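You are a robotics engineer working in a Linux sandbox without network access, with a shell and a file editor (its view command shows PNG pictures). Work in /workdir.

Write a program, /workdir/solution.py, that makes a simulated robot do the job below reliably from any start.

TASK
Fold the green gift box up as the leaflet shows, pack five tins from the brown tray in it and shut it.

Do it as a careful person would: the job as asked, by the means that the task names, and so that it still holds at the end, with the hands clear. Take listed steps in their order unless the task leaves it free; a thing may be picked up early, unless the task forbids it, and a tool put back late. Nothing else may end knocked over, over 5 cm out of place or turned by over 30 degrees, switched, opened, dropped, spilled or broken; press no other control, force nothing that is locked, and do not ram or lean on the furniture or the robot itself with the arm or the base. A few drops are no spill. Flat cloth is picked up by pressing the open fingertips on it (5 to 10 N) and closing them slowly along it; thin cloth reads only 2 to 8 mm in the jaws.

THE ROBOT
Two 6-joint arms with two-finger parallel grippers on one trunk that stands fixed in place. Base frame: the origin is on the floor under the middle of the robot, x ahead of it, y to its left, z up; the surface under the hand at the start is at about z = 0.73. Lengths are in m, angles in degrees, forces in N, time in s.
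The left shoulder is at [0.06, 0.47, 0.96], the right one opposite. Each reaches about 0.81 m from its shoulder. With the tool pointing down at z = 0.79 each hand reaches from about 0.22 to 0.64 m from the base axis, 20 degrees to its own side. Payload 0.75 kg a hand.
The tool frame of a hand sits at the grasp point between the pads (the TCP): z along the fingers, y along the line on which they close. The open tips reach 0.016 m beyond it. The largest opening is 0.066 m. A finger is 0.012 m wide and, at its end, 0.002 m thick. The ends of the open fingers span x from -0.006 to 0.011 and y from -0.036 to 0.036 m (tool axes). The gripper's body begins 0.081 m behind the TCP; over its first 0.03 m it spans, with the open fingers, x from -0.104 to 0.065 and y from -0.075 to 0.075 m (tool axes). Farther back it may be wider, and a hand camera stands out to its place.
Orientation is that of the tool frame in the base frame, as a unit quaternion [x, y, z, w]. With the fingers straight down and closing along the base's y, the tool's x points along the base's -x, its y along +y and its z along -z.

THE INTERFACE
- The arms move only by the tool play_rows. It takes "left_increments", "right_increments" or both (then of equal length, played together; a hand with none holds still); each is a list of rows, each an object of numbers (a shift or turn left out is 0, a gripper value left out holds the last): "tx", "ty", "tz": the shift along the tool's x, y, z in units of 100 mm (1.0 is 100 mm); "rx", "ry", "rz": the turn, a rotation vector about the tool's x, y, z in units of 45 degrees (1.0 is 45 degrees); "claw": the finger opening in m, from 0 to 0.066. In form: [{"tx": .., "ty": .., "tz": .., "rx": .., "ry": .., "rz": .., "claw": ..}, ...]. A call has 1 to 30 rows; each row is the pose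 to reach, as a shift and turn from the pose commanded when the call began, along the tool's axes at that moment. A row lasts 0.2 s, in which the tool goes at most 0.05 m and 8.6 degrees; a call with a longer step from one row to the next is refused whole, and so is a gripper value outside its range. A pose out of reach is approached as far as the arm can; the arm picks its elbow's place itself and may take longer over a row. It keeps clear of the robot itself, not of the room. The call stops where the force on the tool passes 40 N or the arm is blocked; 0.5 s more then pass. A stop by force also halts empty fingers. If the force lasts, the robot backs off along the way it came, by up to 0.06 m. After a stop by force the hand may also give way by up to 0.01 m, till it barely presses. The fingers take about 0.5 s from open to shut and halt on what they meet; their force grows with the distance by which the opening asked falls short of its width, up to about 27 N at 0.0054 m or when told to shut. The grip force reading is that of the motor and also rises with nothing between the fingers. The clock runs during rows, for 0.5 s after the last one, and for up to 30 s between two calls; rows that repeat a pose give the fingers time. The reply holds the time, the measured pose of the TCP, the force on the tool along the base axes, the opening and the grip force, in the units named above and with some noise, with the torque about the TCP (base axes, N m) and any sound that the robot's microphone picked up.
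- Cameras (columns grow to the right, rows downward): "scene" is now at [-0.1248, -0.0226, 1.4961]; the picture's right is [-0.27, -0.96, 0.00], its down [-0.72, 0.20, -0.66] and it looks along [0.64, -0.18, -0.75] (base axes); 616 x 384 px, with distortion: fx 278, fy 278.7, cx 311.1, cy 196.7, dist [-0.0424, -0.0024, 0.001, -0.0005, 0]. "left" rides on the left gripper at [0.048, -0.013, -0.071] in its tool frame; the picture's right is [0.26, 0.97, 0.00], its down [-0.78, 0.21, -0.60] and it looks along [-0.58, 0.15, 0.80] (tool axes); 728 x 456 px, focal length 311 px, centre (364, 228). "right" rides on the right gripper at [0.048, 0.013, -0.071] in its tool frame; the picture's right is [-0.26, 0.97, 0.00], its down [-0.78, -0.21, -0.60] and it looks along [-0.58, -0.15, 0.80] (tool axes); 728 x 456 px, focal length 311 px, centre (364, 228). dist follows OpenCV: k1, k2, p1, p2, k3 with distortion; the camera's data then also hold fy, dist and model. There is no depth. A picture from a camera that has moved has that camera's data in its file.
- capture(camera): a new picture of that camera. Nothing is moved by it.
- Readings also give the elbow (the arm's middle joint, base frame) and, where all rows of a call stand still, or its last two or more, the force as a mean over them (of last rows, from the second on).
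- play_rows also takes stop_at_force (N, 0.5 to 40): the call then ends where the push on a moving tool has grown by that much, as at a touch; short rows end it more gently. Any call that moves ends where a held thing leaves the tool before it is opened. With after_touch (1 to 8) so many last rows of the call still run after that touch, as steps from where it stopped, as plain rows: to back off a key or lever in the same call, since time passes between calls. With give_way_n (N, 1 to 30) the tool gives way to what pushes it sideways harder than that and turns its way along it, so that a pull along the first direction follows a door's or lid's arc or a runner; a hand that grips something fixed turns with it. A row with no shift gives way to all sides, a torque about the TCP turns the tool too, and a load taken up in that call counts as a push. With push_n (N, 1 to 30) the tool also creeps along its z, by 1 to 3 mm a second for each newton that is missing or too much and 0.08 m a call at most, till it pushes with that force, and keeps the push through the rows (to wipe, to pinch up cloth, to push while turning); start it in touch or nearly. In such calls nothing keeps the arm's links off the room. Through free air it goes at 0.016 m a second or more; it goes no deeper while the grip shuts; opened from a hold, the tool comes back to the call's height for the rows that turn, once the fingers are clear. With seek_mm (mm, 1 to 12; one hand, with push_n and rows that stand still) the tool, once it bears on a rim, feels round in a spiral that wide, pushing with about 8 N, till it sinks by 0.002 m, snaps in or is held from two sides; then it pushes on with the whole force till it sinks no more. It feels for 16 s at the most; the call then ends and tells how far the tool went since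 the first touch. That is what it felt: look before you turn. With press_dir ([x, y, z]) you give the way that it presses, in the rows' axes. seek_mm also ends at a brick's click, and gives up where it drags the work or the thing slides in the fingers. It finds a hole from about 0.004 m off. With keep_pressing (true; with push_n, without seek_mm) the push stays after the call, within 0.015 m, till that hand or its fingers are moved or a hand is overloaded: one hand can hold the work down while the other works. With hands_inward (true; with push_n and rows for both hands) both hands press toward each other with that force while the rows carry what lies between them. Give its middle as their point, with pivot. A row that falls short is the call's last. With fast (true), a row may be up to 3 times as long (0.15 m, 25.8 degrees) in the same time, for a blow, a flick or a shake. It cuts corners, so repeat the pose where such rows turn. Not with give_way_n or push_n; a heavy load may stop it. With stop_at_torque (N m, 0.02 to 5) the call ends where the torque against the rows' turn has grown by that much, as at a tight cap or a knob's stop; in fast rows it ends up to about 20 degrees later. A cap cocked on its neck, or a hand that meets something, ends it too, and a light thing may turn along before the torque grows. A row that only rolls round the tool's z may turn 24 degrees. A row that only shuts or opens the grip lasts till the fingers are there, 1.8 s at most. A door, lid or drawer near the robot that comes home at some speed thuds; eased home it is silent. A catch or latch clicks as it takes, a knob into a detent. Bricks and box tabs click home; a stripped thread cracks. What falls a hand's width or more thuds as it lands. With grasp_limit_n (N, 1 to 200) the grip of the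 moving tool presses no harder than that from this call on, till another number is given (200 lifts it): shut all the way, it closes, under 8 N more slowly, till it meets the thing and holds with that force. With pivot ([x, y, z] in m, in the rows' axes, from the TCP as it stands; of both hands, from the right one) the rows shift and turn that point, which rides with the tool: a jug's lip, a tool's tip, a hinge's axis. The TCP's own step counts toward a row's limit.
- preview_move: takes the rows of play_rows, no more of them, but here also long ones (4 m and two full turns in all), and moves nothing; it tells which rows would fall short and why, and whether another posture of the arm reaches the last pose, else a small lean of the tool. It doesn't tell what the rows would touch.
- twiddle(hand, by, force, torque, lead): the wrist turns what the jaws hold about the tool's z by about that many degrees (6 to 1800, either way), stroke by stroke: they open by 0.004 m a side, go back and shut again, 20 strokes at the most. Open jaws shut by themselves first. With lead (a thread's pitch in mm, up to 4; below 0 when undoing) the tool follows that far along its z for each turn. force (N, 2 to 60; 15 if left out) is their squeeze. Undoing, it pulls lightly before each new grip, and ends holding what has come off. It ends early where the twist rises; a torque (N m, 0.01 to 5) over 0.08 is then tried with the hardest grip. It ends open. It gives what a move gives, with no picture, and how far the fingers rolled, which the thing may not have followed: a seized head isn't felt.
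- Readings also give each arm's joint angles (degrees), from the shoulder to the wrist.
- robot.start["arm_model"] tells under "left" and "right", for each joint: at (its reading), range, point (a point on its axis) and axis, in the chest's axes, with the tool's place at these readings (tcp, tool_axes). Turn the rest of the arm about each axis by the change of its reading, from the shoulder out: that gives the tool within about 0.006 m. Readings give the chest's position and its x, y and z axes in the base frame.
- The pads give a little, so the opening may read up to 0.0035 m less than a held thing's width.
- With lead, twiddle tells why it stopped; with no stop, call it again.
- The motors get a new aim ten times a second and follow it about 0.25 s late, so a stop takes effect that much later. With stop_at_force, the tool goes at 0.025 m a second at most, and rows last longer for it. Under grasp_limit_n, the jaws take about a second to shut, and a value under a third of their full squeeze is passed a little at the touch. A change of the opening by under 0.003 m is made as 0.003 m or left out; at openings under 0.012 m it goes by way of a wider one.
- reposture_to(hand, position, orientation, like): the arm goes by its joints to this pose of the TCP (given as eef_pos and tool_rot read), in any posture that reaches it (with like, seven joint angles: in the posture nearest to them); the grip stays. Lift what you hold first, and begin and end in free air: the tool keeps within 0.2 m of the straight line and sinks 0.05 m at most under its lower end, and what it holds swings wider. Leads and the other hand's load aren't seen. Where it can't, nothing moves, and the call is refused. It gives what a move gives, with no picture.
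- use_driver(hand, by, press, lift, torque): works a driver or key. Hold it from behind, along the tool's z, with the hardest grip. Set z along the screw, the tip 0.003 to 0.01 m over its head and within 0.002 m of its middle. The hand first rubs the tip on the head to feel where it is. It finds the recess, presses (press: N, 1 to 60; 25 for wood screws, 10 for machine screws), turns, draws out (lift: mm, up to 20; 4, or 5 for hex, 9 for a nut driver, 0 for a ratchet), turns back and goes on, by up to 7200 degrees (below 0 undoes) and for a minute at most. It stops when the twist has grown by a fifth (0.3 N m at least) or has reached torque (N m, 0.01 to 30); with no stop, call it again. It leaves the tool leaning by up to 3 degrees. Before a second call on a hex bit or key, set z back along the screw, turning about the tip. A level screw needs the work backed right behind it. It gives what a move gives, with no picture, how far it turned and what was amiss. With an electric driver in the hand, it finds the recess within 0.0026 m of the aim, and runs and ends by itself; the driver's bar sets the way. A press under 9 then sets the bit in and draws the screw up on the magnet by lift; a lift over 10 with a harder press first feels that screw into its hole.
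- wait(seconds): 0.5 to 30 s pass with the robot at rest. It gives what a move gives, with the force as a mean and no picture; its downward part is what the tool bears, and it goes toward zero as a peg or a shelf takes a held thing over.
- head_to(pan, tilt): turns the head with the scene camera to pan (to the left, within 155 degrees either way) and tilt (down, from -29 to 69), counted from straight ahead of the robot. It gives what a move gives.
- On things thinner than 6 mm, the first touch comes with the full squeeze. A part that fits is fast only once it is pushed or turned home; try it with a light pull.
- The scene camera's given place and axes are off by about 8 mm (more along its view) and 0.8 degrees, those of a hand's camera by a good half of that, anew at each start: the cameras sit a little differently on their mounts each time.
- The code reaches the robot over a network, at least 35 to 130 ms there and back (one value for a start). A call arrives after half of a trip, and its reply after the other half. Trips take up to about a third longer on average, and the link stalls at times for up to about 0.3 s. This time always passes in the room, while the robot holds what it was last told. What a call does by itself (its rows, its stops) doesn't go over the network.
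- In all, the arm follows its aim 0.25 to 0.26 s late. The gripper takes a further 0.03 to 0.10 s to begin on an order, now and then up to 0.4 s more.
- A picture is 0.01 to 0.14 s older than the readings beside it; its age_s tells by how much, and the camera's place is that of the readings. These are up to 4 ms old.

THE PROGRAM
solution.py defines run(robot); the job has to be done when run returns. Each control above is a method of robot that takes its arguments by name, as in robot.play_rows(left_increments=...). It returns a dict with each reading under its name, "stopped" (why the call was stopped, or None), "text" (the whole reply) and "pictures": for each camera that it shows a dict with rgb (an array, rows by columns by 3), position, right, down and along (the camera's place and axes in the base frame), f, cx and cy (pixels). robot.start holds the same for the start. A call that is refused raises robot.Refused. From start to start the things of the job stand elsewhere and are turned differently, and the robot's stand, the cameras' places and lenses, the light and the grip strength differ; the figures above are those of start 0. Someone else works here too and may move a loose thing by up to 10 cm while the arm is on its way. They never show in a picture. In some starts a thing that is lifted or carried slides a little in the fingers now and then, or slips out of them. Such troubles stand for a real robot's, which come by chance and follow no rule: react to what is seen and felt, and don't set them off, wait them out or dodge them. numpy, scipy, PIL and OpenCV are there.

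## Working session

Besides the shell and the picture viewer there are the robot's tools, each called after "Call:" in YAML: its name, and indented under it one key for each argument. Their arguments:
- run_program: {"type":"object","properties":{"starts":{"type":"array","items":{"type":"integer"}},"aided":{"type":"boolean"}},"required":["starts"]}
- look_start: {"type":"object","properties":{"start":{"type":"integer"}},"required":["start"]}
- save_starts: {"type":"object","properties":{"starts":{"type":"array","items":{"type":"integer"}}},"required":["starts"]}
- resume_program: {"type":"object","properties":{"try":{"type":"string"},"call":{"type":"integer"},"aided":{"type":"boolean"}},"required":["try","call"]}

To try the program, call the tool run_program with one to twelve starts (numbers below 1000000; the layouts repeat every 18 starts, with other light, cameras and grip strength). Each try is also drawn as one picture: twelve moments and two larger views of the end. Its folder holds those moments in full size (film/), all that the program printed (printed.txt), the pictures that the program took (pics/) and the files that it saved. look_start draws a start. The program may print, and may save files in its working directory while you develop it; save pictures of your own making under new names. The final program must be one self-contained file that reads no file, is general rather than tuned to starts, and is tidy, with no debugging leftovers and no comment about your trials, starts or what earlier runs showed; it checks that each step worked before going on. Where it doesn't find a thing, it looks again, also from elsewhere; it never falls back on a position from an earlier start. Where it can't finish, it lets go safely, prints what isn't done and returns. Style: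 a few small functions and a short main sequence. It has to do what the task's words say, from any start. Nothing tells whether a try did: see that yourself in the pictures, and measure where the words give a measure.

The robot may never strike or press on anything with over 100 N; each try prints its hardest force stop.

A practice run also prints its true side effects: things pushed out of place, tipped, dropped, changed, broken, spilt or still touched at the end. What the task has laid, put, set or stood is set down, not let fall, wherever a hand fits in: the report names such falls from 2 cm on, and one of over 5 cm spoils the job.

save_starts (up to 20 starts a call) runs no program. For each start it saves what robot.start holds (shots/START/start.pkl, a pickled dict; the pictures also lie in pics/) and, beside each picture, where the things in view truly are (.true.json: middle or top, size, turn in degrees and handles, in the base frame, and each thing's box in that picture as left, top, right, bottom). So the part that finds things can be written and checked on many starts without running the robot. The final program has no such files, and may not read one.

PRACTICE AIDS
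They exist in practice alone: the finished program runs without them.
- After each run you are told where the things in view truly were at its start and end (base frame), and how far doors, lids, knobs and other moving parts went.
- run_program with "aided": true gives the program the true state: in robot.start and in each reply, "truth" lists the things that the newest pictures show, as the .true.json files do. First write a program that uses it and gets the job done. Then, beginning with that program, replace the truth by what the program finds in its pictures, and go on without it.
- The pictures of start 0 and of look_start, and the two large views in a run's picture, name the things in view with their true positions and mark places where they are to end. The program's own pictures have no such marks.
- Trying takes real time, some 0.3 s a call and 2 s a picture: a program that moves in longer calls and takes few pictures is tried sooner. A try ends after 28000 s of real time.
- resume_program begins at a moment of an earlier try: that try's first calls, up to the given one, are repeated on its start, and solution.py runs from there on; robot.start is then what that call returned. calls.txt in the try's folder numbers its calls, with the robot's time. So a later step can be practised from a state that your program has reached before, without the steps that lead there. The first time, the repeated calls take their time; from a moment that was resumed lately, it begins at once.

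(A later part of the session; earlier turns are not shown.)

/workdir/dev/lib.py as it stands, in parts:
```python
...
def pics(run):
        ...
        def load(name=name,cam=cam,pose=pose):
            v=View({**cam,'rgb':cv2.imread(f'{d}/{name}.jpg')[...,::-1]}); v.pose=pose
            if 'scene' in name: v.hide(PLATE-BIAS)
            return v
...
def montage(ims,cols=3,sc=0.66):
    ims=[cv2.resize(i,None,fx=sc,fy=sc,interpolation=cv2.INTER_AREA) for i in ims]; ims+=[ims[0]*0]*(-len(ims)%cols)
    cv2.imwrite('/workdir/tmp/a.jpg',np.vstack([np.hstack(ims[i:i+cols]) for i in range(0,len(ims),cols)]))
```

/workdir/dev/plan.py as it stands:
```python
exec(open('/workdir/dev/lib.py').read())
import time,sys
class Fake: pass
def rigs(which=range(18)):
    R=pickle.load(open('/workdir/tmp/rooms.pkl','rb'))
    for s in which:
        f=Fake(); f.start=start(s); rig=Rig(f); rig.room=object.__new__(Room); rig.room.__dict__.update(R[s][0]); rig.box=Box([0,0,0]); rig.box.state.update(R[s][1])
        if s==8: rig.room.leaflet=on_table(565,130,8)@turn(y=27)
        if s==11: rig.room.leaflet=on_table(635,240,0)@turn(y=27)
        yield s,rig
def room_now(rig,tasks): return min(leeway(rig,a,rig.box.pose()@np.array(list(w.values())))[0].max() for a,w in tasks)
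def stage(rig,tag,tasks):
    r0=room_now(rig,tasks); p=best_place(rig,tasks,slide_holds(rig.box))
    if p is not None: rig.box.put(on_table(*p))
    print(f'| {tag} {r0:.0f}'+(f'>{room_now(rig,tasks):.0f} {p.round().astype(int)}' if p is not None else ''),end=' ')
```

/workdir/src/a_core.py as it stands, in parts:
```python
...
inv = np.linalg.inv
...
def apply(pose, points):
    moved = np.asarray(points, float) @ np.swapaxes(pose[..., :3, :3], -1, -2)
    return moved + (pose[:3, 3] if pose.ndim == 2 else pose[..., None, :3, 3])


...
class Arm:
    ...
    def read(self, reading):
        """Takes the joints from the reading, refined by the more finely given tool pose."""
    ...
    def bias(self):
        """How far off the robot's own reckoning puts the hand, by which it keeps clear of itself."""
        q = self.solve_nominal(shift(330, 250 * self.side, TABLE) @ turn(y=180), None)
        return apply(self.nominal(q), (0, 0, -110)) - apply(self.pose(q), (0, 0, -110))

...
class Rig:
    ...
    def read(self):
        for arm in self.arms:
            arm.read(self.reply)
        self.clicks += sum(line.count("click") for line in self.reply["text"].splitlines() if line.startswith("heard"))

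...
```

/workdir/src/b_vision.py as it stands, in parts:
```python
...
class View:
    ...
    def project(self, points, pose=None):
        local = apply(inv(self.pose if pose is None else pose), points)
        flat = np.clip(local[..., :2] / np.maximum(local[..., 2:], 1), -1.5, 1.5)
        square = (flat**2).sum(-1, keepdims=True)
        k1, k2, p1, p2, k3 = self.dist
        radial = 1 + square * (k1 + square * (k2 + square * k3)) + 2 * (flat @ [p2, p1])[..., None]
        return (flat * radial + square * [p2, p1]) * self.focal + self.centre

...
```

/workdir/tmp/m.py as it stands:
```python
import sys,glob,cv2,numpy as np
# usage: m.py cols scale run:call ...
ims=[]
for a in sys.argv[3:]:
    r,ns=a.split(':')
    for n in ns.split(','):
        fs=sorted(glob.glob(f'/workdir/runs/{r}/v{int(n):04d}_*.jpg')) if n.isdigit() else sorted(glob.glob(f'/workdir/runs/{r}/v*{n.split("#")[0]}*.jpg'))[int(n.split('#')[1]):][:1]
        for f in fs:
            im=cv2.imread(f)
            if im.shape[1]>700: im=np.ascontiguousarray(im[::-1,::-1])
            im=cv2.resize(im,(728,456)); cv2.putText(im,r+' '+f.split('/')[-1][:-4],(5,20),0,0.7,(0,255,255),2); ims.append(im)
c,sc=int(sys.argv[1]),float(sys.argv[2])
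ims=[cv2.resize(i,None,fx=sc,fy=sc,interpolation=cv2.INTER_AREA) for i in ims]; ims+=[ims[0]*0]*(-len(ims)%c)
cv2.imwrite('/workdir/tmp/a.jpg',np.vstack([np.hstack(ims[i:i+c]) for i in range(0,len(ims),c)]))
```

```bash
cd /workdir && sed 's/ *$//' runs/071_start106/printed.txt | awk '/MARK sides/,0' | cut -c1-200 | head -50; ls runs/071_start106/v01[789]* runs/071_start106/v02[0-4]*; cat tmp/tr.py; python3 tmp/tr.py 071_start106 178 192
```

```text
MARK sides call 178 t 300.5
. 179 see [319. 326.  42.]
SLIDE [318.7 326.2  41.8] -> [390.  218.    7.5]
. choose left 35  room 24.0 [-0. 50.  7.]
. 182 see [318. 327.  42.]
.  183 in     [[-11.4, 31.0], [5.3, 34.0]] w 16.9 g 0.1 F [ 1 -2  4]
 189 see [397. 221.   9.] err [ 0.2 -0.  -0.5] mis [5.4] near side=81/50 near back ear=0/-11
. choose right 0 (-35, -180, 90, -45) room 4.0 [ 54.  45. -88.]
 192 see [395. 222.   9.] err [-1.9  0.6 -0.8] mis [7.9] near side=76/50 near back ear=0/-11
. choose left 1  room 5.0 [18. 39. 22.]
Setback: the box does not look as it should
201 back [0.407, 0.218, 0.733] 9.0 1 BW=-1 FW=1 LBE=-10 LFE=1 LS=50
 208 see [397. 223.   9.] err [-1.3  0.5 -0.8] mis [2.5] near back ear=0/-10
. choose right 0 (-35, -180, 90, -45) room 4.0 [ 54.  44. -88.]
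 211 see [397. 224.   9.] err [-1.1  1.4 -0.6] mis [7.1] near side=71/50
. choose left 2  room 1.0 [-151.  -51.    3.]
 218 see [398. 226.   9.] err [-0.4  1.5 -0.5] mis [3.3] near side=73/50 near back ear=0/-10
.  220 sq     [-95, 122, 29, 0, 0, -1] w 0.0 g 25.3 F [-2  3  2]
 225 see [398. 225.   9.] err [-0.   0.3 -0.5] mis [3.6] near side=74/48 near back ear=-9/-10
SLIDE [397.7 224.8   9.1] -> [331.  209.   17.5]
. choose left 23  room 10.0 [-31.  48. -96.]
 230 see [397. 224.   9.] err [-0.7 -0.1 -0.6] mis [5.6] near side=74/48
.  233 in     [[-12.8, 31.1], [4.5, 34.9]] w 17.7 g 0.1 F [ 3  0 -6]
 239 see [331. 209.  17.] err [-2.6 -0.2 -1.3] mis [0.6] near side=67/48
. choose right 2 (0, -180, 90, -45) room 2.0 [ 52.  53. -92.]
. 242 see [332. 210.  17.]
Setback: the left hand has no room
248 back [0.343, 0.205, 0.733] 18.0 1 BW=-1 FW=1 LFE=1 RBE=-1 RS=78
. 255 see [333. 209.  18.]
SLIDE [333.2 209.5  17.5] -> [387.  209.   -2.5]
. choose left 2  room -2.0 [-0. 53. 44.]
. 258 see [333. 210.  18.]
.  259 in     [[-10.7, 29.5], [5.5, 32.9]] w 16.6 g 0.1 F [2 0 4]
. 265 see [386. 208.  -2.]
. choose right 8 (-35, -180, 90, -35) room 11.0 [ 35.  34. -59.]
. 268 see [385. 210.  -2.]
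Setback: the left hand has no room
274 back [0.395, 0.204, 0.733] -2.0 1 BW=-1 FW=1 LFE=1 RBE=-1 RS=78
 281 see [386. 209.  -2.] err [ 0.3  0.5 -0.8] mis [2.1]
SLIDE [386.  209.   -2.2] -> [387. 227.  -5.]
. choose left 0  room -1.0 [-0. 63. 60.]
. 284 see [386. 209.  -2.]
.  285 in     [[-13.5, 29.9], [3.8, 33.5]] w 17.7 g 0.0 F [ 1 -1  3]
. 291 see [385. 223.  -4.]
. choose right 3 (-35, -180, -90, 35) room 9.0 [-147.  -32.  -54.]
. 295 see [385. 224.  -5.]
Setback: the left hand has no room
301 back [0.395, 0.22, 0.732] -4.0 1 LFE=1 LS=48 RBE=-1 RS=78
NOT DONE turning the ears in
309 end [0.394, 0.219, 0.732] -4.0 1 BW=-1 LBE=-8 LS=48 RBE=-1
runs/071_start106/v0177_left_s.jpg
runs/071_start106/v0178_scene_s.jpg
runs/071_start106/v0179_scene_s.jpg
runs/071_start106/v0181_left_s.jpg
runs/071_start106/v0182_scene_s.jpg
runs/071_start106/v0188_left_s.jpg
runs/071_start106/v0189_scene_s.jpg
runs/071_start106/v0191_right_s.jpg
runs/071_start106/v0192_scene_s.jpg
runs/071_start106/v0197_left_s.jpg
runs/071_start106/v0198_scene_s.jpg
runs/071_start106/v0199_left_back.jpg
runs/071_start106/v0200_right_back.jpg
runs/071_start106/v0201_scene_back.jpg
runs/071_start106/v0208_scene_s.jpg
runs/071_start106/v0210_right_s.jpg
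runs/071_start106/v0211_scene_s.jpg
runs/071_start106/v0217_left_s.jpg
runs/071_start106/v0218_scene_s.jpg
runs/071_start106/v0224_left_s.jpg
runs/071_start106/v0225_scene_s.jpg
runs/071_start106/v0229_left_s.jpg
runs/071_start106/v0230_scene_s.jpg
runs/071_start106/v0238_left_s.jpg
runs/071_start106/v0239_scene_s.jpg
runs/071_start106/v0241_right_s.jpg
runs/071_start106/v0242_scene_s.jpg
runs/071_start106/v0246_left_back.jpg
runs/071_start106/v0247_right_back.jpg
runs/071_start106/v0248_scene_back.jpg
import sys
exec(open('/workdir/dev/lib.py').read())
d=glob.glob(f'/workdir/runs/{sys.argv[1]}*')[0]
for t in pickle.load(open(d+'/trace.pkl','rb')):
    if int(sys.argv[2])<=t['n']<=int(sys.argv[3]): print(t['n'],t['arm'],t['pose'][:3,3],t['q']/DEG,'dq',(t['q']-t['goal'])/DEG,'aim',(t['aimq']-t['goal'])/DEG,t['F'],round(t['w'],1),t['stopped'] or '')
180 left [291.9 262.5 847.4] [-42.6   5.7 123.3   1.   49.4   4.4] dq [-0.1 -0.2  0.  -0.1  0.2 -0.4] aim [ 0.  -1.   0.4  0.7 -0.4 -0.6] [6.4, -6.9, -1.5] 66.0 
183 left [287.6 225.6 762.5] [-53.9  21.7 121.7  17.2  36.6 -19.1] dq [-0.1  0.   0.1  0.1 -0.4 -0. ] aim [ 0.   0.2  0.4  1.2 -0.5 -0.5] [0.7, -1.8, 3.9] 16.9 
184 left [288.1 226.  761.8] [-53.8  21.8 121.8  17.2  36.4 -19.2] dq [ 0.1  0.1  0.1  0.1 -0.6 -0.1] aim [ 0.   0.2  0.4  1.1 -0.4 -0.5] [-1.3, 1.3, 3.0] 1.8 
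185 left [306.6 151.3 763.2] [-57.8  27.8 109.6  15.5  37.3  12.8] dq [ 0.1  0.1 -0.3  0.1  0.1 -0.1] aim [-0.2  0.2 -0.4  0.7 -0.3 -0.3] [-3.7, 7.7, 3.3] 1.8 
186 left [302.8 151.4 799.1] [-58.3  22.6 109.6  14.4  42.3  13.9] dq [ 0.3 -0.2  0.   0.2 -0.1  0.1] aim [-0.2 -1.2 -0.4  0.7  0.3 -0.2] [2.0, -3.7, -6.2] 29.9 
187 left [304.6 151.6 865.4] [-58.   15.3 105.8  12.3  53.3  17.2] dq [ 0.3  0.1 -0.4 -0.1  0.4  0.2] aim [ 0.  -1.2 -0.5  0.7  0.3 -0.2] [0.0, 0.1, -5.9] 65.8 
190 right [393.4  38.2 841.5] [ 44.5  42.8  75.3  51.1  46.9 -86.8] dq [-0.1  1.  -1.3 -1.4  0.5  1.2] aim [ 0.1  0.  -0.1  0.9 -0.4 -0.5] [-7.6, -7.5, 3.2] 66.0 
```

```bash
cd /workdir && python3 tmp/m.py 3 0.8 071_start106:177,178,181,188,189,191
```

```text
(no output)
```

View /workdir/tmp/a.jpg

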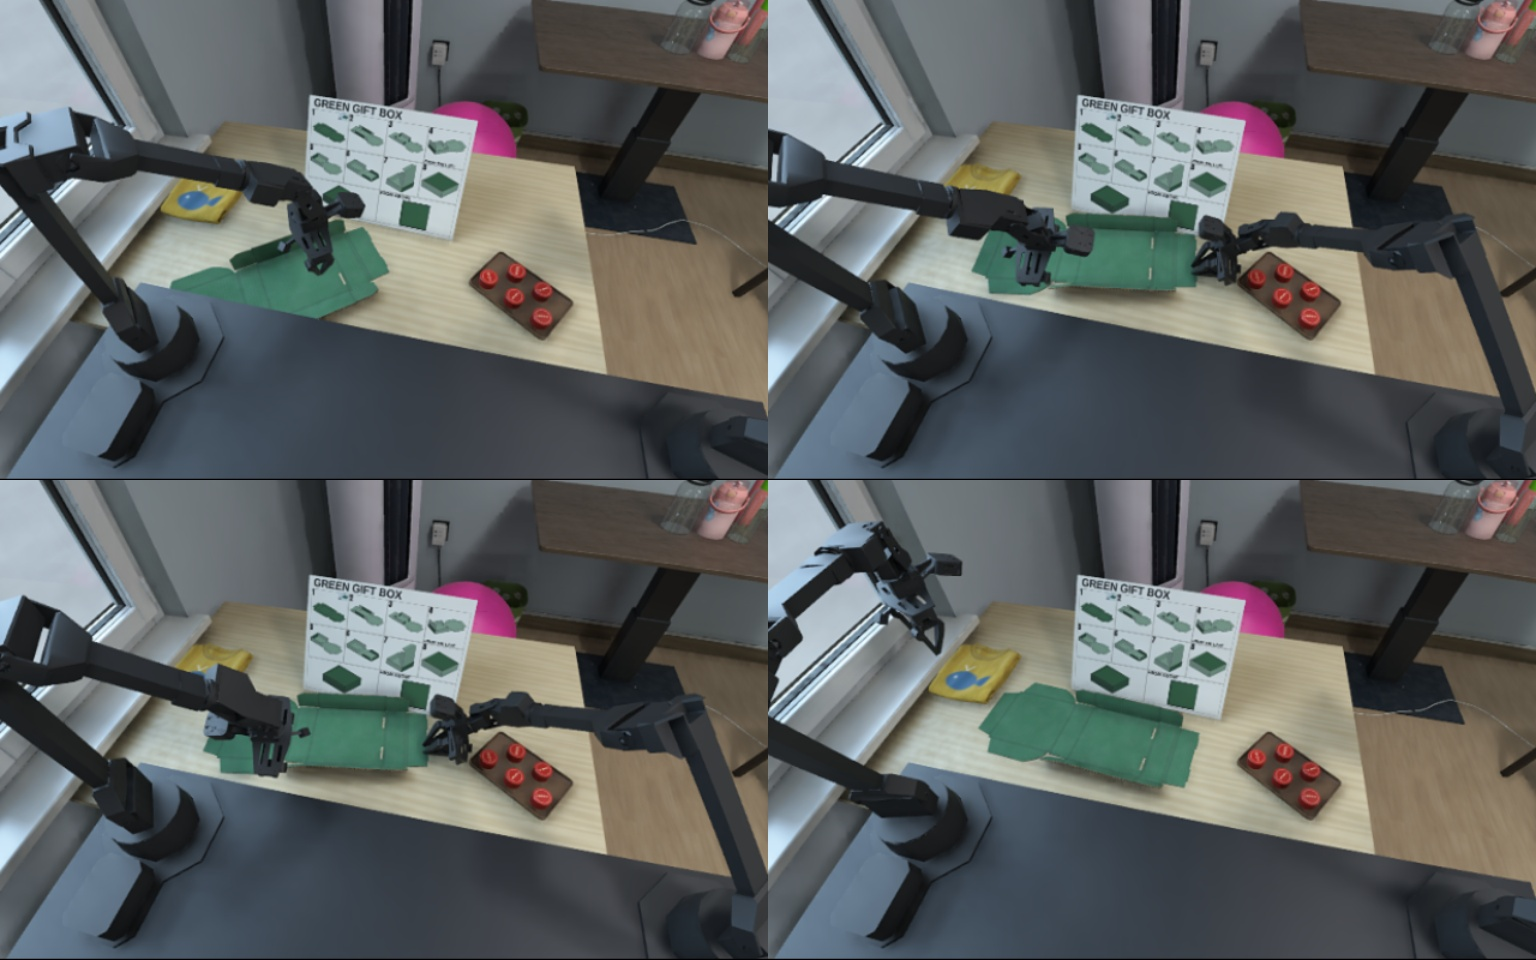

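```bash
cd /workdir; ls runs/071_start106/film | head -20; python3 - <<'E'
import cv2,glob,numpy as np
fs=sorted(glob.glob('runs/071_start106/film/*'))
ims=[cv2.imread(f) for f in fs]
print([i.shape for i in ims])
sel=[ims[i] for i in (5,6,7,len(ims)-1)]
h=480
sel=[cv2.resize(i,(int(i.shape[1]*h/i.shape[0]),h)) for i in sel]
w=min(i.shape[1] for i in sel)
cv2.imwrite('tmp/a.jpg',np.vstack([np.hstack([sel[0][:,:w],sel[1][:,:w]]),np.hstack([sel[2][:,:w],sel[3][:,:w]])]))
E
```

```text
00_0s.png
01_47s.png
02_96s.png
03_128s.png
04_175s.png
05_257s.png
06_327s.png
07_357s.png
08_395s.png
09_427s.png
10_462s.png
11_486s.png
[(400, 640, 3), (400, 640, 3), (400, 640, 3), (400, 640, 3), (400, 640, 3), (400, 640, 3), (400, 640, 3), (400, 640, 3), (400, 640, 3), (400, 640, 3), (400, 640, 3), (400, 640, 3)]
```

View /workdir/tmp/a.jpg

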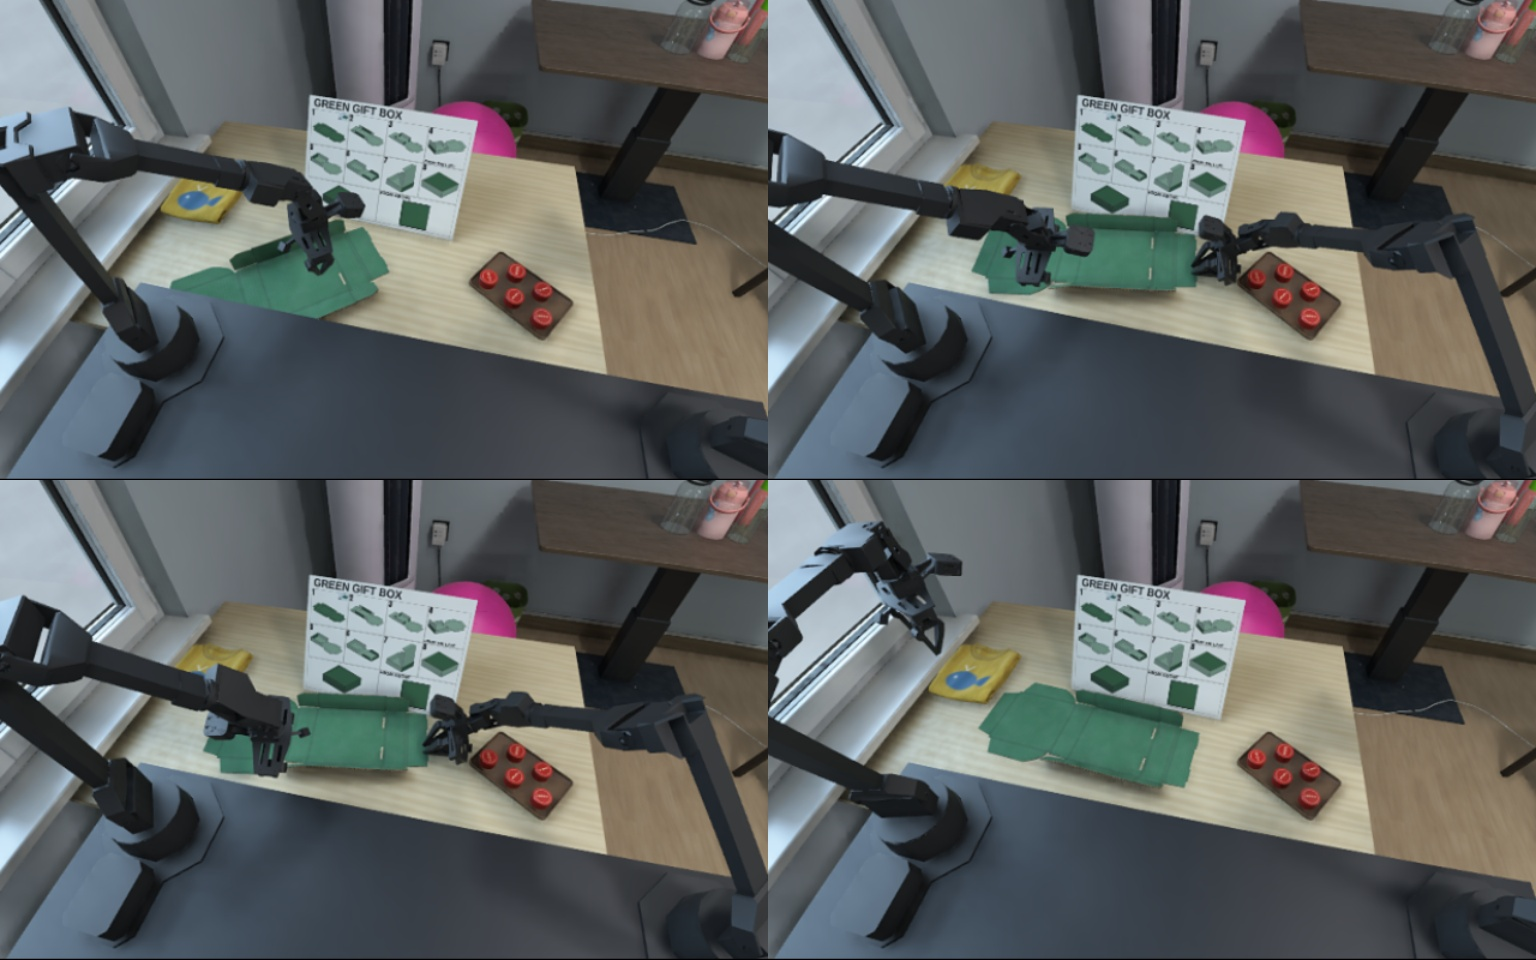

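```bash
cd /workdir && cat dev/lib.py | head -60; python3 - <<'E'
import pickle,glob,numpy as np
R=[]
for d in sorted(glob.glob('runs/0[567]*')):
    try: P=pickle.load(open(d+'/pics.pkl','rb'))
    except Exception: continue
    for p in P:
        if 'scene' in p[0]: continue
        C=p[2]
        # project a point on the plate's lower edge
        best=0
        for y in range(-400,600,50):
            q=np.linalg.inv(C)@[180,y,790,1]
            if q[2]>50 and abs(q[0]/q[2])<1.1 and abs(q[1]/q[2])<0.68: best+=1
        if best: R.append((round(C[2,3]),best,d,p[0],C[:3,3].round(),C[:3,2].round(2)))
R.sort(key=lambda r:r[0]-r[1]*3)
for r in R[:14]: print(r)
E
```

```text
import glob,pickle,json
exec(''.join(open(f).read() for f in sorted(glob.glob('/workdir/src/*.py'))))
np.set_printoptions(suppress=True,linewidth=200,precision=1)
def start(s): return pickle.load(open(f'/workdir/shots/{s}/start.pkl','rb'))
def things(s):
    T={}
    for f in glob.glob(f'/workdir/shots/{s}/pics/*.true.json'):
        for t in json.load(open(f))['things']:
            if t['name']=='tin': T.setdefault('tins',set()).add(tuple(t['centre']))
            else: T.setdefault(t['name'],t)
    return T
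TN={'front':'front wall','rim':'wall top','lining':'inner wall','back':'back wall','lid':'lid','flap':'lid flap'}
for _a,_b in(('near','left'),('far','right')):
    for _n in('side','front ear','back ear'): TN[f'{_a} {_n}']=f'{_b} {_n}'
    TN[f'{_a} wing']=f'{_b} lid wing'
BIAS=np.zeros(3)
def pics(run):
    d=glob.glob(f'/workdir/runs/{run}*')[0]; out={}
    for name,cam,pose,truth,arms,state,ask in pickle.load(open(d+'/pics.pkl','rb')):
        T={t['name'].replace('green gift box','').strip() or 'box':t for t in truth or []}
        def load(name=name,cam=cam,pose=pose):
            v=View({**cam,'rgb':cv2.imread(f'{d}/{name}.jpg')[...,::-1]}); v.pose=pose
            if 'scene' in name: v.hide(PLATE-BIAS)
            return v
        out[int(name[1:5])]=dict(name=name,load=load,T=T,truth=truth,arms=arms,state=state,ask=ask)
    return out
def mkbox(state,T=None,off=(-4,-2,0)):
    b=Box((0,0,0)); b.state.update(state)
    if T:
        if 'box' in T: b.state.update(x=T['box']['centre'][0]*1000+off[0],y=T['box']['centre'][1]*1000+off[1],yaw=T['box']['yaw']+off[2])
        b.state.update({k:T[TN[k]]['now'] for k in TN if TN[k] in T})
    return b
def overlay(view,*boxes,text=''):
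    im=np.ascontiguousarray(view.rgb.astype(np.uint8)[...,::-1])
    for b,c in zip(boxes,((0,0,255),(255,255,0),(255,0,255))):
        for n,f in b.frames().items():
            cv2.polylines(im,[(view.project(apply(f,edge_points(PANELS[n][1],4)[0]))*16).astype(np.int32)],True,c,1,cv2.LINE_AA,4)
    if im.shape[1]>700: im=np.ascontiguousarray(im[::-1,::-1])
    im=cv2.resize(im,(728,456)); cv2.putText(im,text,(5,18),0,0.6,(0,255,255),2); return im
def montage(ims,cols=3,sc=0.66):
    ims=[cv2.resize(i,None,fx=sc,fy=sc,interpolation=cv2.INTER_AREA) for i in ims]; ims+=[ims[0]*0]*(-len(ims)%cols)
    cv2.imwrite('/workdir/tmp/a.jpg',np.vstack([np.hstack(ims[i:i+cols]) for i in range(0,len(ims),cols)]))
(767, 9, 'runs/071_start106', 'v0247_right_back', array([403., -60., 767.]), array([-0.14,  0.98, -0.17]))
(768, 9, 'runs/071_start106', 'v0200_right_back', array([394., -63., 768.]), array([ 0.01,  0.99, -0.17]))
(758, 5, 'runs/068_start6', 'v0403_left_back', array([288., 187., 758.]), array([ 0.48, -0.87, -0.08]))
(783, 8, 'runs/054_start10', 'v0216_right_back', array([382., -99., 783.]), array([ 0.14,  0.94, -0.33]))
(783, 8, 'runs/071_start106', 'v0273_right_back', array([328., -62., 783.]), array([ 0.19,  0.92, -0.33]))
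(784, 8, 'runs/054_start10', 'v0185_right_back', array([384., -97., 784.]), array([ 0.14,  0.94, -0.33]))
(784, 8, 'runs/054_start10', 'v0202_right_back', array([383., -97., 784.]), array([ 0.14,  0.93, -0.33]))
(784, 8, 'runs/054_start10', 'v0230_right_back', array([381., -98., 784.]), array([ 0.14,  0.93, -0.33]))
(807, 13, 'runs/071_start102', 'v0606_right_', array([ 294., -214.,  807.]), array([ 0.08,  0.98, -0.18]))
(815, 15, 'runs/052_start15', 'v0648_right_tin', array([ 311., -285.,  815.]), array([ 0.01,  0.89, -0.45]))
(816, 15, 'runs/060_start17', 'v0697_right_', array([ 366., -210.,  816.]), array([-0.55,  0.78, -0.31]))
(819, 16, 'runs/071_start114', 'v0617_right_', array([ 284., -280.,  819.]), array([-0.05,  0.95, -0.31]))
(821, 16, 'runs/071_start114', 'v0598_right_', array([ 397., -260.,  821.]), array([-0.52,  0.8 , -0.31]))
(807, 11, 'runs/068_start4', 'v0543_right_', array([ 427., -148.,  807.]), array([-0.1 ,  0.98, -0.17]))
```

```bash
cd /workdir && cat > tmp/t30.py <<'E'
exec(open('/workdir/dev/lib.py').read())
ims=[]
for run,n in (('071_start106',247),('071_start106',200),('068_start6',403),('060_start17',697)):
    p=pics(run)[n]; v=p['load']()
    im=np.ascontiguousarray((255*(v.rgb/255)**0.6).astype(np.uint8)[...,::-1])
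    for z,c in ((845,(0,0,255)),(795,(0,255,0)),(730,(255,0,0))):
        P=np.linspace((181,-400,z),(181,700,z),45)
        P=P[apply(inv(v.pose),P)[:,2]>40]
        for x,y in v.project(P): 
            if abs(x)<2000 and abs(y)<2000: cv2.circle(im,(int(x),int(y)),2,c,-1)
    ims.append(np.ascontiguousarray(im[::-1,::-1]))
montage(ims,2,1.0)
E
python3 tmp/t30.py
```

```text
(no output)
```

View /workdir/tmp/a.jpg

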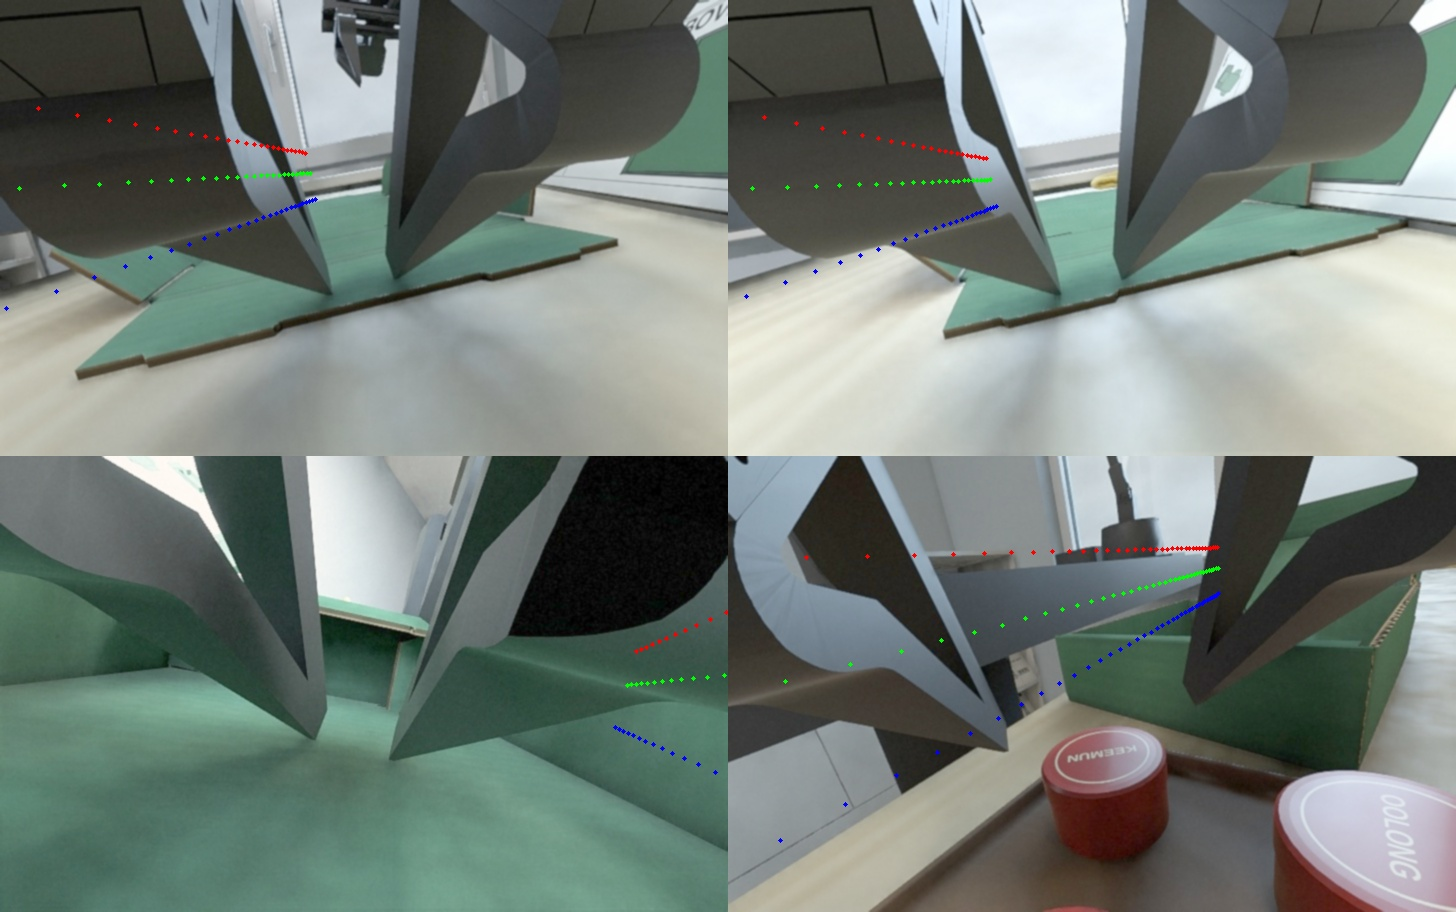

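```bash
cd /workdir && cat > tmp/t30.py <<'E'
exec(open('/workdir/tmp/t11.py').read().split("if __name__")[0])
ims=[]
for run,n in (('071_start102',606),('071_start114',598),('071_start114',617),('060_start17',697)):
    p=pics(run)[n]; v=p['load']()
    try: rig=load(run,'ready'); b=rig.right.bias(); print(run,b,rig.left.bias())
    except Exception as e: b=np.zeros(3)
    im=np.ascontiguousarray((255*(v.rgb/255)**0.6).astype(np.uint8)[...,::-1])
    for x0,z,c in ((185,833,(0,0,255)),(185,773,(0,255,0)),(200,730,(255,0,0))):
        P=np.linspace((x0,-400,z),(x0,700,z),45)-b
        P=P[apply(inv(v.pose),P)[:,2]>40]
        for x,y in v.project(P): 
            if abs(x)<2000 and abs(y)<2000: cv2.circle(im,(int(x),int(y)),2,c,-1)
    ims.append(np.ascontiguousarray(im[::-1,::-1]))
montage(ims,2,0.9)
E
python3 tmp/t30.py; cat tmp/t3.py
```

```text
071_start102 [15.5 -2.8  2.9] [9.4 7.7 0.8]
071_start114 [ 2.9 -0.7  1. ] [ 6.4 -2.1 -0.1]
071_start114 [ 2.9 -0.7  1. ] [ 6.4 -2.1 -0.1]
060_start17 [0.9 2.7 0.3] [ 3.4  2.8 -0.2]
exec(open('/workdir/dev/plan.py').read())
out={}
for s,rig in rigs(map(int,sys.argv[1:])):
    t=time.time(); print(s,end=' '); B=rig.box; L,R=rig.arms
    def panel(n,to): stage(rig,n[0]+n.split()[-1][0],[(L,bend_ways(B,n)),(L,pinch_ways(B,n))]); B.state[n]=to
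    for n in sorted(SIDES,key=lambda n:-room_for(rig,L,bend_ways(B,n))): panel(n,82)
    for n in EARS: stage(rig,'e',[(R,FRONT_HOLDS),(L,ear_ways(B,n))]); B.state[n]=80
    panel('lining',54)
    stage(rig,'curl',[(L,INSIDE_HOLDS),(R,curl_ways(B)),(L,CREST_PRESSES)])
    L.q=L.solve(parked(L)); R.q=R.solve(parked(R)); g,q=choose(rig,R,sparing(rig,R,curl_ways(B),CREST_PRESSES)); R.q=R.solve(B.pose()@g.clamp(17),q); R.width=9
    print('crest',round(room_for(rig,L,CREST_PRESSES,False)),choose(rig,L,CREST_PRESSES)[0],end=' '); R.q=R.solve(parked(R))
    B.state.update(front=90,rim=90,lining=90)
    for n in ('far wing','near wing','flap'): panel(n,92)
    stage(rig,'back',[(R,BOTTOM_HOLDS),(L,back_ways(B))])
    def both(a,b):
        w,q=choose(rig,R,a); R.q=R.solve(B.pose()@a[w][1],q); r=leeway(rig,L,B.pose()@np.array(list(b.values())),False)[0].max(); R.q=R.solve(parked(R)); print(f'({r:.0f})',end=' ')
    L.q=L.solve(parked(L))
    try: both(BOTTOM_HOLDS,back_ways(B))
    except Exception as e: print(e,end='')
    B.state['back']=40
    stage(rig,'lid',[(R,RIM_HOLDS),(L,lid_ways(B))]); both(RIM_HOLDS,lid_ways(B))
    print(round(time.time()-t))
```

View /workdir/tmp/a.jpg

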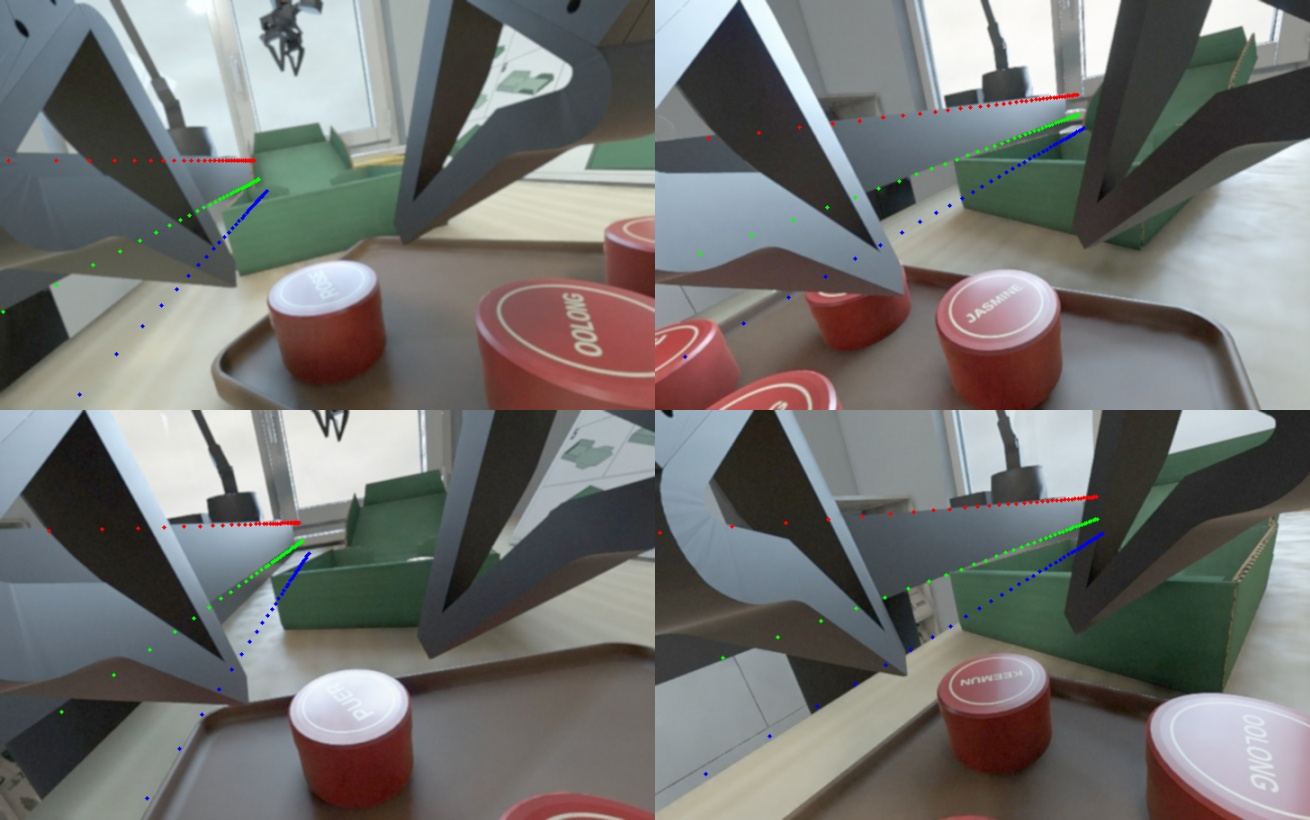

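```bash
cd /workdir && sed 's/ *$//' runs/071_start113/printed.txt | awk '/MARK ears/,0' | grep -v '^\.  [0-9]' | cut -c1-160 | head -50; echo; sed 's/ *$//' runs/071_start117/printed.txt | awk '/MARK ears/,/MARK front/' | grep -v '^\.  [0-9]' | cut -c1-160 | head -40; cat dev/plan.py
```

```text
MARK ears call 251 t 479.0
. 252 see [317. 277.  -0.]
. choose left 3  room 16.0 [ -7.  64. -46.]
. 255 see [316. 277.  -1.]
 272 see [322. 289.  -4.] lining=10/10
. choose left 1  room 14.0 [  0.  55. -49.]
 284 see [323. 285.  -3.] lining=38/37
SLIDE [323.  284.7  -3.1] -> [327.  171.5 -22.5]
. choose left 11  room 13.0 [-15.  50. -96.]
. 287 see [323. 285.  -3.]
. 294 see [328. 175. -23.]
. choose left 0 (0, 10, 90, 35) room 24.0 [-46.  53. -64.]
. 297 see [328. 176. -23.]
Setback: the right hand has no room
304 back [0.33, 0.175, 0.731] -23.0 0 IW=37 LBE=83 LFE=83 LS=79 RBE=83 RFE=80 RS=80 WT=1
. 308 see [328. 176. -23.]
. choose left 0 (0, 10, 90, 35) room 24.0 [-46.  53. -64.]
. 311 see [328. 177. -23.]
Setback: the right hand has no room
317 back [0.33, 0.175, 0.731] -23.0 0 IW=37 LBE=83 LFE=83 LS=79 RBE=83 RFE=80 RS=80 WT=1
. 321 see [328. 176. -23.]
. choose left 0 (0, 10, 90, 35) room 24.0 [-46.  53. -64.]
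. 324 see [328. 176. -23.]
Setback: the right hand has no room
330 back [0.331, 0.174, 0.731] -23.0 0 IW=37 LBE=83 LFE=83 LS=79 RBE=83 RFE=80 RS=80 WT=1
. 334 see [328. 176. -23.]
. choose left 0 (0, 10, 90, 35) room 24.0 [-46.  53. -64.]
. 337 see [329. 176. -23.]
Setback: the right hand has no room
343 back [0.331, 0.174, 0.731] -23.0 0 IW=37 LBE=83 LFE=83 LS=79 RBE=83 RFE=80 RS=80 WT=1
NOT DONE locking the front wall
347 end [0.331, 0.174, 0.732] -23.0 0 LBE=83 RBE=83
                                                                                                                                                                

MARK ears call 308 t 546.1
. 309 see [325. 248.   1.]
. choose left 1  room 11.0 [  0.  59. -56.]
. 312 see [324. 249.   1.]
 329 see [324. 260.   0.] lining=11/10
. choose left 1  room 9.0 [  0.  58. -54.]
 339 see [326. 261.   1.] lining=37/36
SLIDE [325.7 261.2   0.8] -> [315.  210.5  17.5]
. choose left 5  room 21.0 [   0.   54. -119.]
. 342 see [326. 261.   1.]
. 349 see [316. 210.  17.]
. choose left 2 (0, 10, 75, 35) room 17.0 [-59.  36. -71.]
. 352 see [315. 211.  17.]
Setback: the right hand has no room
358 back [0.328, 0.212, 0.731] 17.0 0 IW=36 LBE=83 LFE=83 LS=80 RBE=84 RFE=83 RS=80 WT=1
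. 362 see [316. 210.  17.]
SLIDE [316.1 210.4  17. ] -> [323. 275. -15.]
. choose left 0  room 21.0 [-0. 55. 37.]
. 365 see [316. 211.  17.]
. 372 see [322. 273. -14.]
. choose left 1  room 18.0 [  0.  55. -42.]
. 375 see [321. 272. -14.]
 384 see [324. 280. -15.] lining=57/54
SLIDE [324.4 280.  -14.9] -> [315.  182.   27.5]
. choose left 0  room 21.0 [-0. 55. 76.]
. 387 see [325. 281. -15.]
. 394 see [316. 184.  26.]
. choose left 3 (0, 10, 75, 45) room 18.0 [-92.  32. -49.]
. 397 see [315. 184.  27.]
. choose right 0  room 2.0 [-19.  53.  52.]
. 404 see [317. 183.  27.]
. choose left 6 (68, -86.5, 70, 20, 48) room 24.0 [ -24.   39. -114.]
   !! 459 heard: click, click
478 back [0.319, 0.192, 0.732] 26.0 0 FW=90 IW=90 LBE=82 LFE=90 LS=89 RBE=84 RFE=90 RS=89 WT=90
 485 see [306. 189.  26.] front=87/nan
MARK front call 485 t 802.5
exec(open('/workdir/dev/lib.py').read())
import time,sys
class Fake: pass
def rigs(which=range(18)):
    R=pickle.load(open('/workdir/tmp/rooms.pkl','rb'))
    for s in which:
        f=Fake(); f.start=start(s); rig=Rig(f); rig.room=object.__new__(Room); rig.room.__dict__.update(R[s][0]); rig.box=Box([0,0,0]); rig.box.state.update(R[s][1])
        if s==8: rig.room.leaflet=on_table(565,130,8)@turn(y=27)
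        if s==11: rig.room.leaflet=on_table(635,240,0)@turn(y=27)
        yield s,rig
def room_now(rig,tasks): return min(leeway(rig,a,rig.box.pose()@np.array(list(w.values())))[0].max() for a,w in tasks)
def stage(rig,tag,tasks):
    r0=room_now(rig,tasks); p=best_place(rig,tasks,slide_holds(rig.box))
    if p is not None: rig.box.put(on_table(*p))
    print(f'| {tag} {r0:.0f}'+(f'>{room_now(rig,tasks):.0f} {p.round().astype(int)}' if p is not None else ''),end=' ')
```

```bash
cd /workdir && sed 's/ *$//' runs/071_start105/printed.txt | awk '/MARK ready/,/MARK sides/' | grep -v '^\.' | cut -c1-160; sed 's/ *$//' runs/071_start105/printed.txt | awk '/MARK ears/,/Setback/' | cut -c1-160 | head -70
```

```text
MARK ready call 64 t 95.8
SLIDE [393.6 155.1  -3.9] -> [315.  275.   -3.9]
 93 see [334. 242.  -4.] far side=0/0
 110 see [316. 246.  -5.] far side=0/1
 127 see [312. 246.  -5.] far side=9/9
 141 see [301. 247.  -4.] far side=10/10
 158 see [283. 248.  -4.] far side=22/24
SLIDE [282.9 247.9  -4. ] -> [315. 275.  -4.]
 183 see [320. 271.  -4.] far side=79/79
SLIDE [319.9 270.8  -3.9] -> [349.  339.5  37.5]
 211 see [346. 333.  37.] near side=12/17
 220 see [333. 314.  35.] near side=72/72
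 229 see [332. 312.  35.] near side=81/81
MARK sides call 229 t 372.4
MARK ears call 327 t 589.3
. 328 see [320. 188.  23.]
SLIDE [319.8 188.2  23. ] -> [319. 284. -10.]
. choose left 0  room 21.0 [-0. 56. 29.]
. 331 see [320. 189.  23.]
.  332 in     [[-11.5, 31.1], [5.3, 34.3]] w 17.1 g 0.1 F [2 0 4]
. 338 see [319. 285. -10.]
. choose left 3  room 19.0 [ -6.  63. -39.]
. 341 see [318. 284. -10.]
.  346 sq     [[-48.0, 0.4], [15.3, 2.7]] w 63.4 g 10.6 F [ 1 -4 24]
.  347 sq     [[-47.6, 5.9], [15.4, 3.1]] w 63.1 g 11.6 F [  5 -13  23]
.  348 sq     [[-45.0, 17.5], [15.5, 3.1]] w 62.2 g 12.3 F [  5 -13  23]
.  349 sq     [[-36.7, 24.6], [9.3, 3.9]] w 50.5 g 9.2 F [  4 -11  19]
.  350 sq     [[-30.4, 33.6], [9.4, 4.1]] w 49.6 g 7.3 F [ 0 -9 28]
 355 see [324. 294. -11.] lining=8/9
. choose left 1  room 17.0 [  0.  54. -42.]
.  356 in     [[-51.4, -0.1], [-14.0, 8.4]] w 38.4 g 0.1 F [ 2 -2  7]
.  359 roll   [[-23.5, 41.9], [-13.8, 36.4]] w 11.1 g 21.0 F [ 5 -5 -3]
 364 see [325. 294. -11.] err [ 0.5 -1.   0.3] mis [1.5] lining=21/24
. choose left 1  room 17.0 [  0.  54. -42.]
.  365 in     [[-45.6, 0.4], [-3.6, 10.0]] w 43.0 g 0.0 F [ 1 -2  3]
.  368 roll   [[14.8, 28.8], [16.7, 27.8]] w 2.1 g 20.5 F [ 1 -2  4]
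 373 see [323. 304. -11.] lining=53/54
SLIDE [323.2 303.7 -10.7] -> [349.   87.5  30. ]
. choose left 2  room 20.0 [-0. 53. 84.]
. 376 see [322. 304. -11.]
.  377 in     [[-11.9, 31.5], [5.2, 35.0]] w 17.4 g 0.1 F [ 3 -1  4]
 383 see [351.  87.  30.] err [ 1.9 -2.8  0.5] mis [0.3]
. choose left 0 (0, 10, -105, -50) room 14.0 [ 74. -27. -49.]
. 387 see [350.  88.  30.]
. choose right 0  room 13.0 [-7. 52. 32.]
. 393 see [349.  90.  30.]
.  394 in     [[-32.6, 21.6], [-7.3, 27.3]] w 26.0 g 0.0 F [-6 -7  4]
. choose left 27 (68, -86.5, -90, -27, 48) room 16.0 [-15.  30.  28.]
.  434 crest  [63, -79, 42, -3, 7, -11] w 3.4 g 0.1 F [0 0 3]
.  438 crest  [63, -82, 42, -3, 8, -11] w 3.4 g 0.1 F [-1  0  4]
.  441 crest  [64, -76, 42, -2, 8, -11] w 3.4 g 0.0 F [ 1 -2  4]
.  447 crest  [62, -83, 40, -4, 9, -13] w 3.4 g 0.1 F [ 1 -1  5]
.  453 crest  [64, -77, 40, -3, 10, -13] w 3.4 g 0.1 F [-2  0  3]
Setback: the tabs do not click
```

```bash
cd /workdir && sed 's/ *$//' runs/071_start105/printed.txt | awk '/tabs do not click/,0' | grep -v '^\.' | cut -c1-160 | head -8; python3 tmp/tr.py 071_start105 394 434 | cut -c1-40,90-200 | head -0; cat tmp/t26.py; python3 tmp/t26.py '071_start10[2457]'; ls runs/071_start105/v04[5-6]*; python3 tmp/m.py 3 0.8 071_start105:392,393,455,456,457,465
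```

```text
Setback: the tabs do not click
457 back [0.378, 0.07, 0.732] 26.0 0 FW=90 IW=118 LBE=83 LFE=90 LS=88 RBE=83 RFE=90 RS=88 WT=61
 464 see [379.  68.  26.] front=54/nan lining=92/nan
 467 see [381.  69.  27.] front=56/52 rim=9/34 lining=77/70
 471 see [380.  69.  27.] front=57/52 lining=78/70
 478 see [379.  67.  26.] rim=16/34 lining=85/70
Setback: the right arm: stopped in row 1 (right hand): the force on the tool passed its limit at 40 N (the readings are from after the stop); the commanded pose
488 back [0.382, 0.071, 0.731] 27.0 0 FW=87 IW=78 LBE=83 LFE=89 LS=82 RBE=83 RFE=109 RS=88 WT=31
import sys,re
exec(open('/workdir/dev/lib.py').read())
for d in sum((sorted(glob.glob('/workdir/runs/'+a)) for a in sys.argv[1:]),[]):
    L=open(d+'/printed.txt').read(); 
    if 'crest' not in L: continue
    n1=int(re.search(r'(\d+) crest',L)[1]); pre=L[:L.index(' crest')]
    n0=int(re.findall(r'(\d+) in ',pre)[-1]); place=[float(x) for x in re.findall(r'see \[([^\]]*)\]',pre)[-1].split()]
    ch=re.findall(r'choose right (\d+)',pre)[-1]
    B=inv(on_table(*place)); T=[t for t in pickle.load(open(d+'/trace.pkl','rb')) if n0<t['n']<n1 and t['arm']=='right']
    k=max(i for i,t in enumerate(T) if t['w']>48); out=[]
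    for t,nx in zip(T[k:],T[k+1:]+[None]):
        if nx is None or abs(nx['goal']-t['goal']).max()>1e-4:
            tips=apply(B@t['pose'],[(0,t['w']/2,0),(0,-t['w']/2,0)]); tips=tips[np.argsort(-tips[:,1])]
            out.append(f"{tips[0,1]:.0f},{tips[0,2]:.0f}/{tips[1,1]:.0f}")
    print(d.split('/')[-1],place,ch,' '.join(out))
071_start102 [393.0, 100.0, 37.0] 0 -51,56/-103 -52,53/-95 -67,39/-102 -73,27/-104 -74,28/-96 -79,27/-95 -86,24/-95
071_start104 [333.0, 100.0, 22.0] 0 -53,53/-105 -59,43/-101 -63,38/-99 -65,34/-95 -73,26/-95 -81,21/-95 -86,19/-94
071_start105 [349.0, 90.0, 30.0] 0 -49,56/-102 -50,53/-94 -57,42/-94 -64,33/-95 -70,29/-95 -78,23/-95 -86,20/-95
071_start107 [326.0, 109.0, 27.0] 0 -57,53/-109 -60,45/-100 -60,42/-95 -64,34/-95 -73,25/-96 -82,17/-96 -87,16/-95
runs/071_start105/v0455_left_back.jpg
runs/071_start105/v0456_right_back.jpg
runs/071_start105/v0457_scene_back.jpg
runs/071_start105/v0464_scene_s.jpg
runs/071_start105/v0466_left_s.jpg
runs/071_start105/v0467_scene_s.jpg
```

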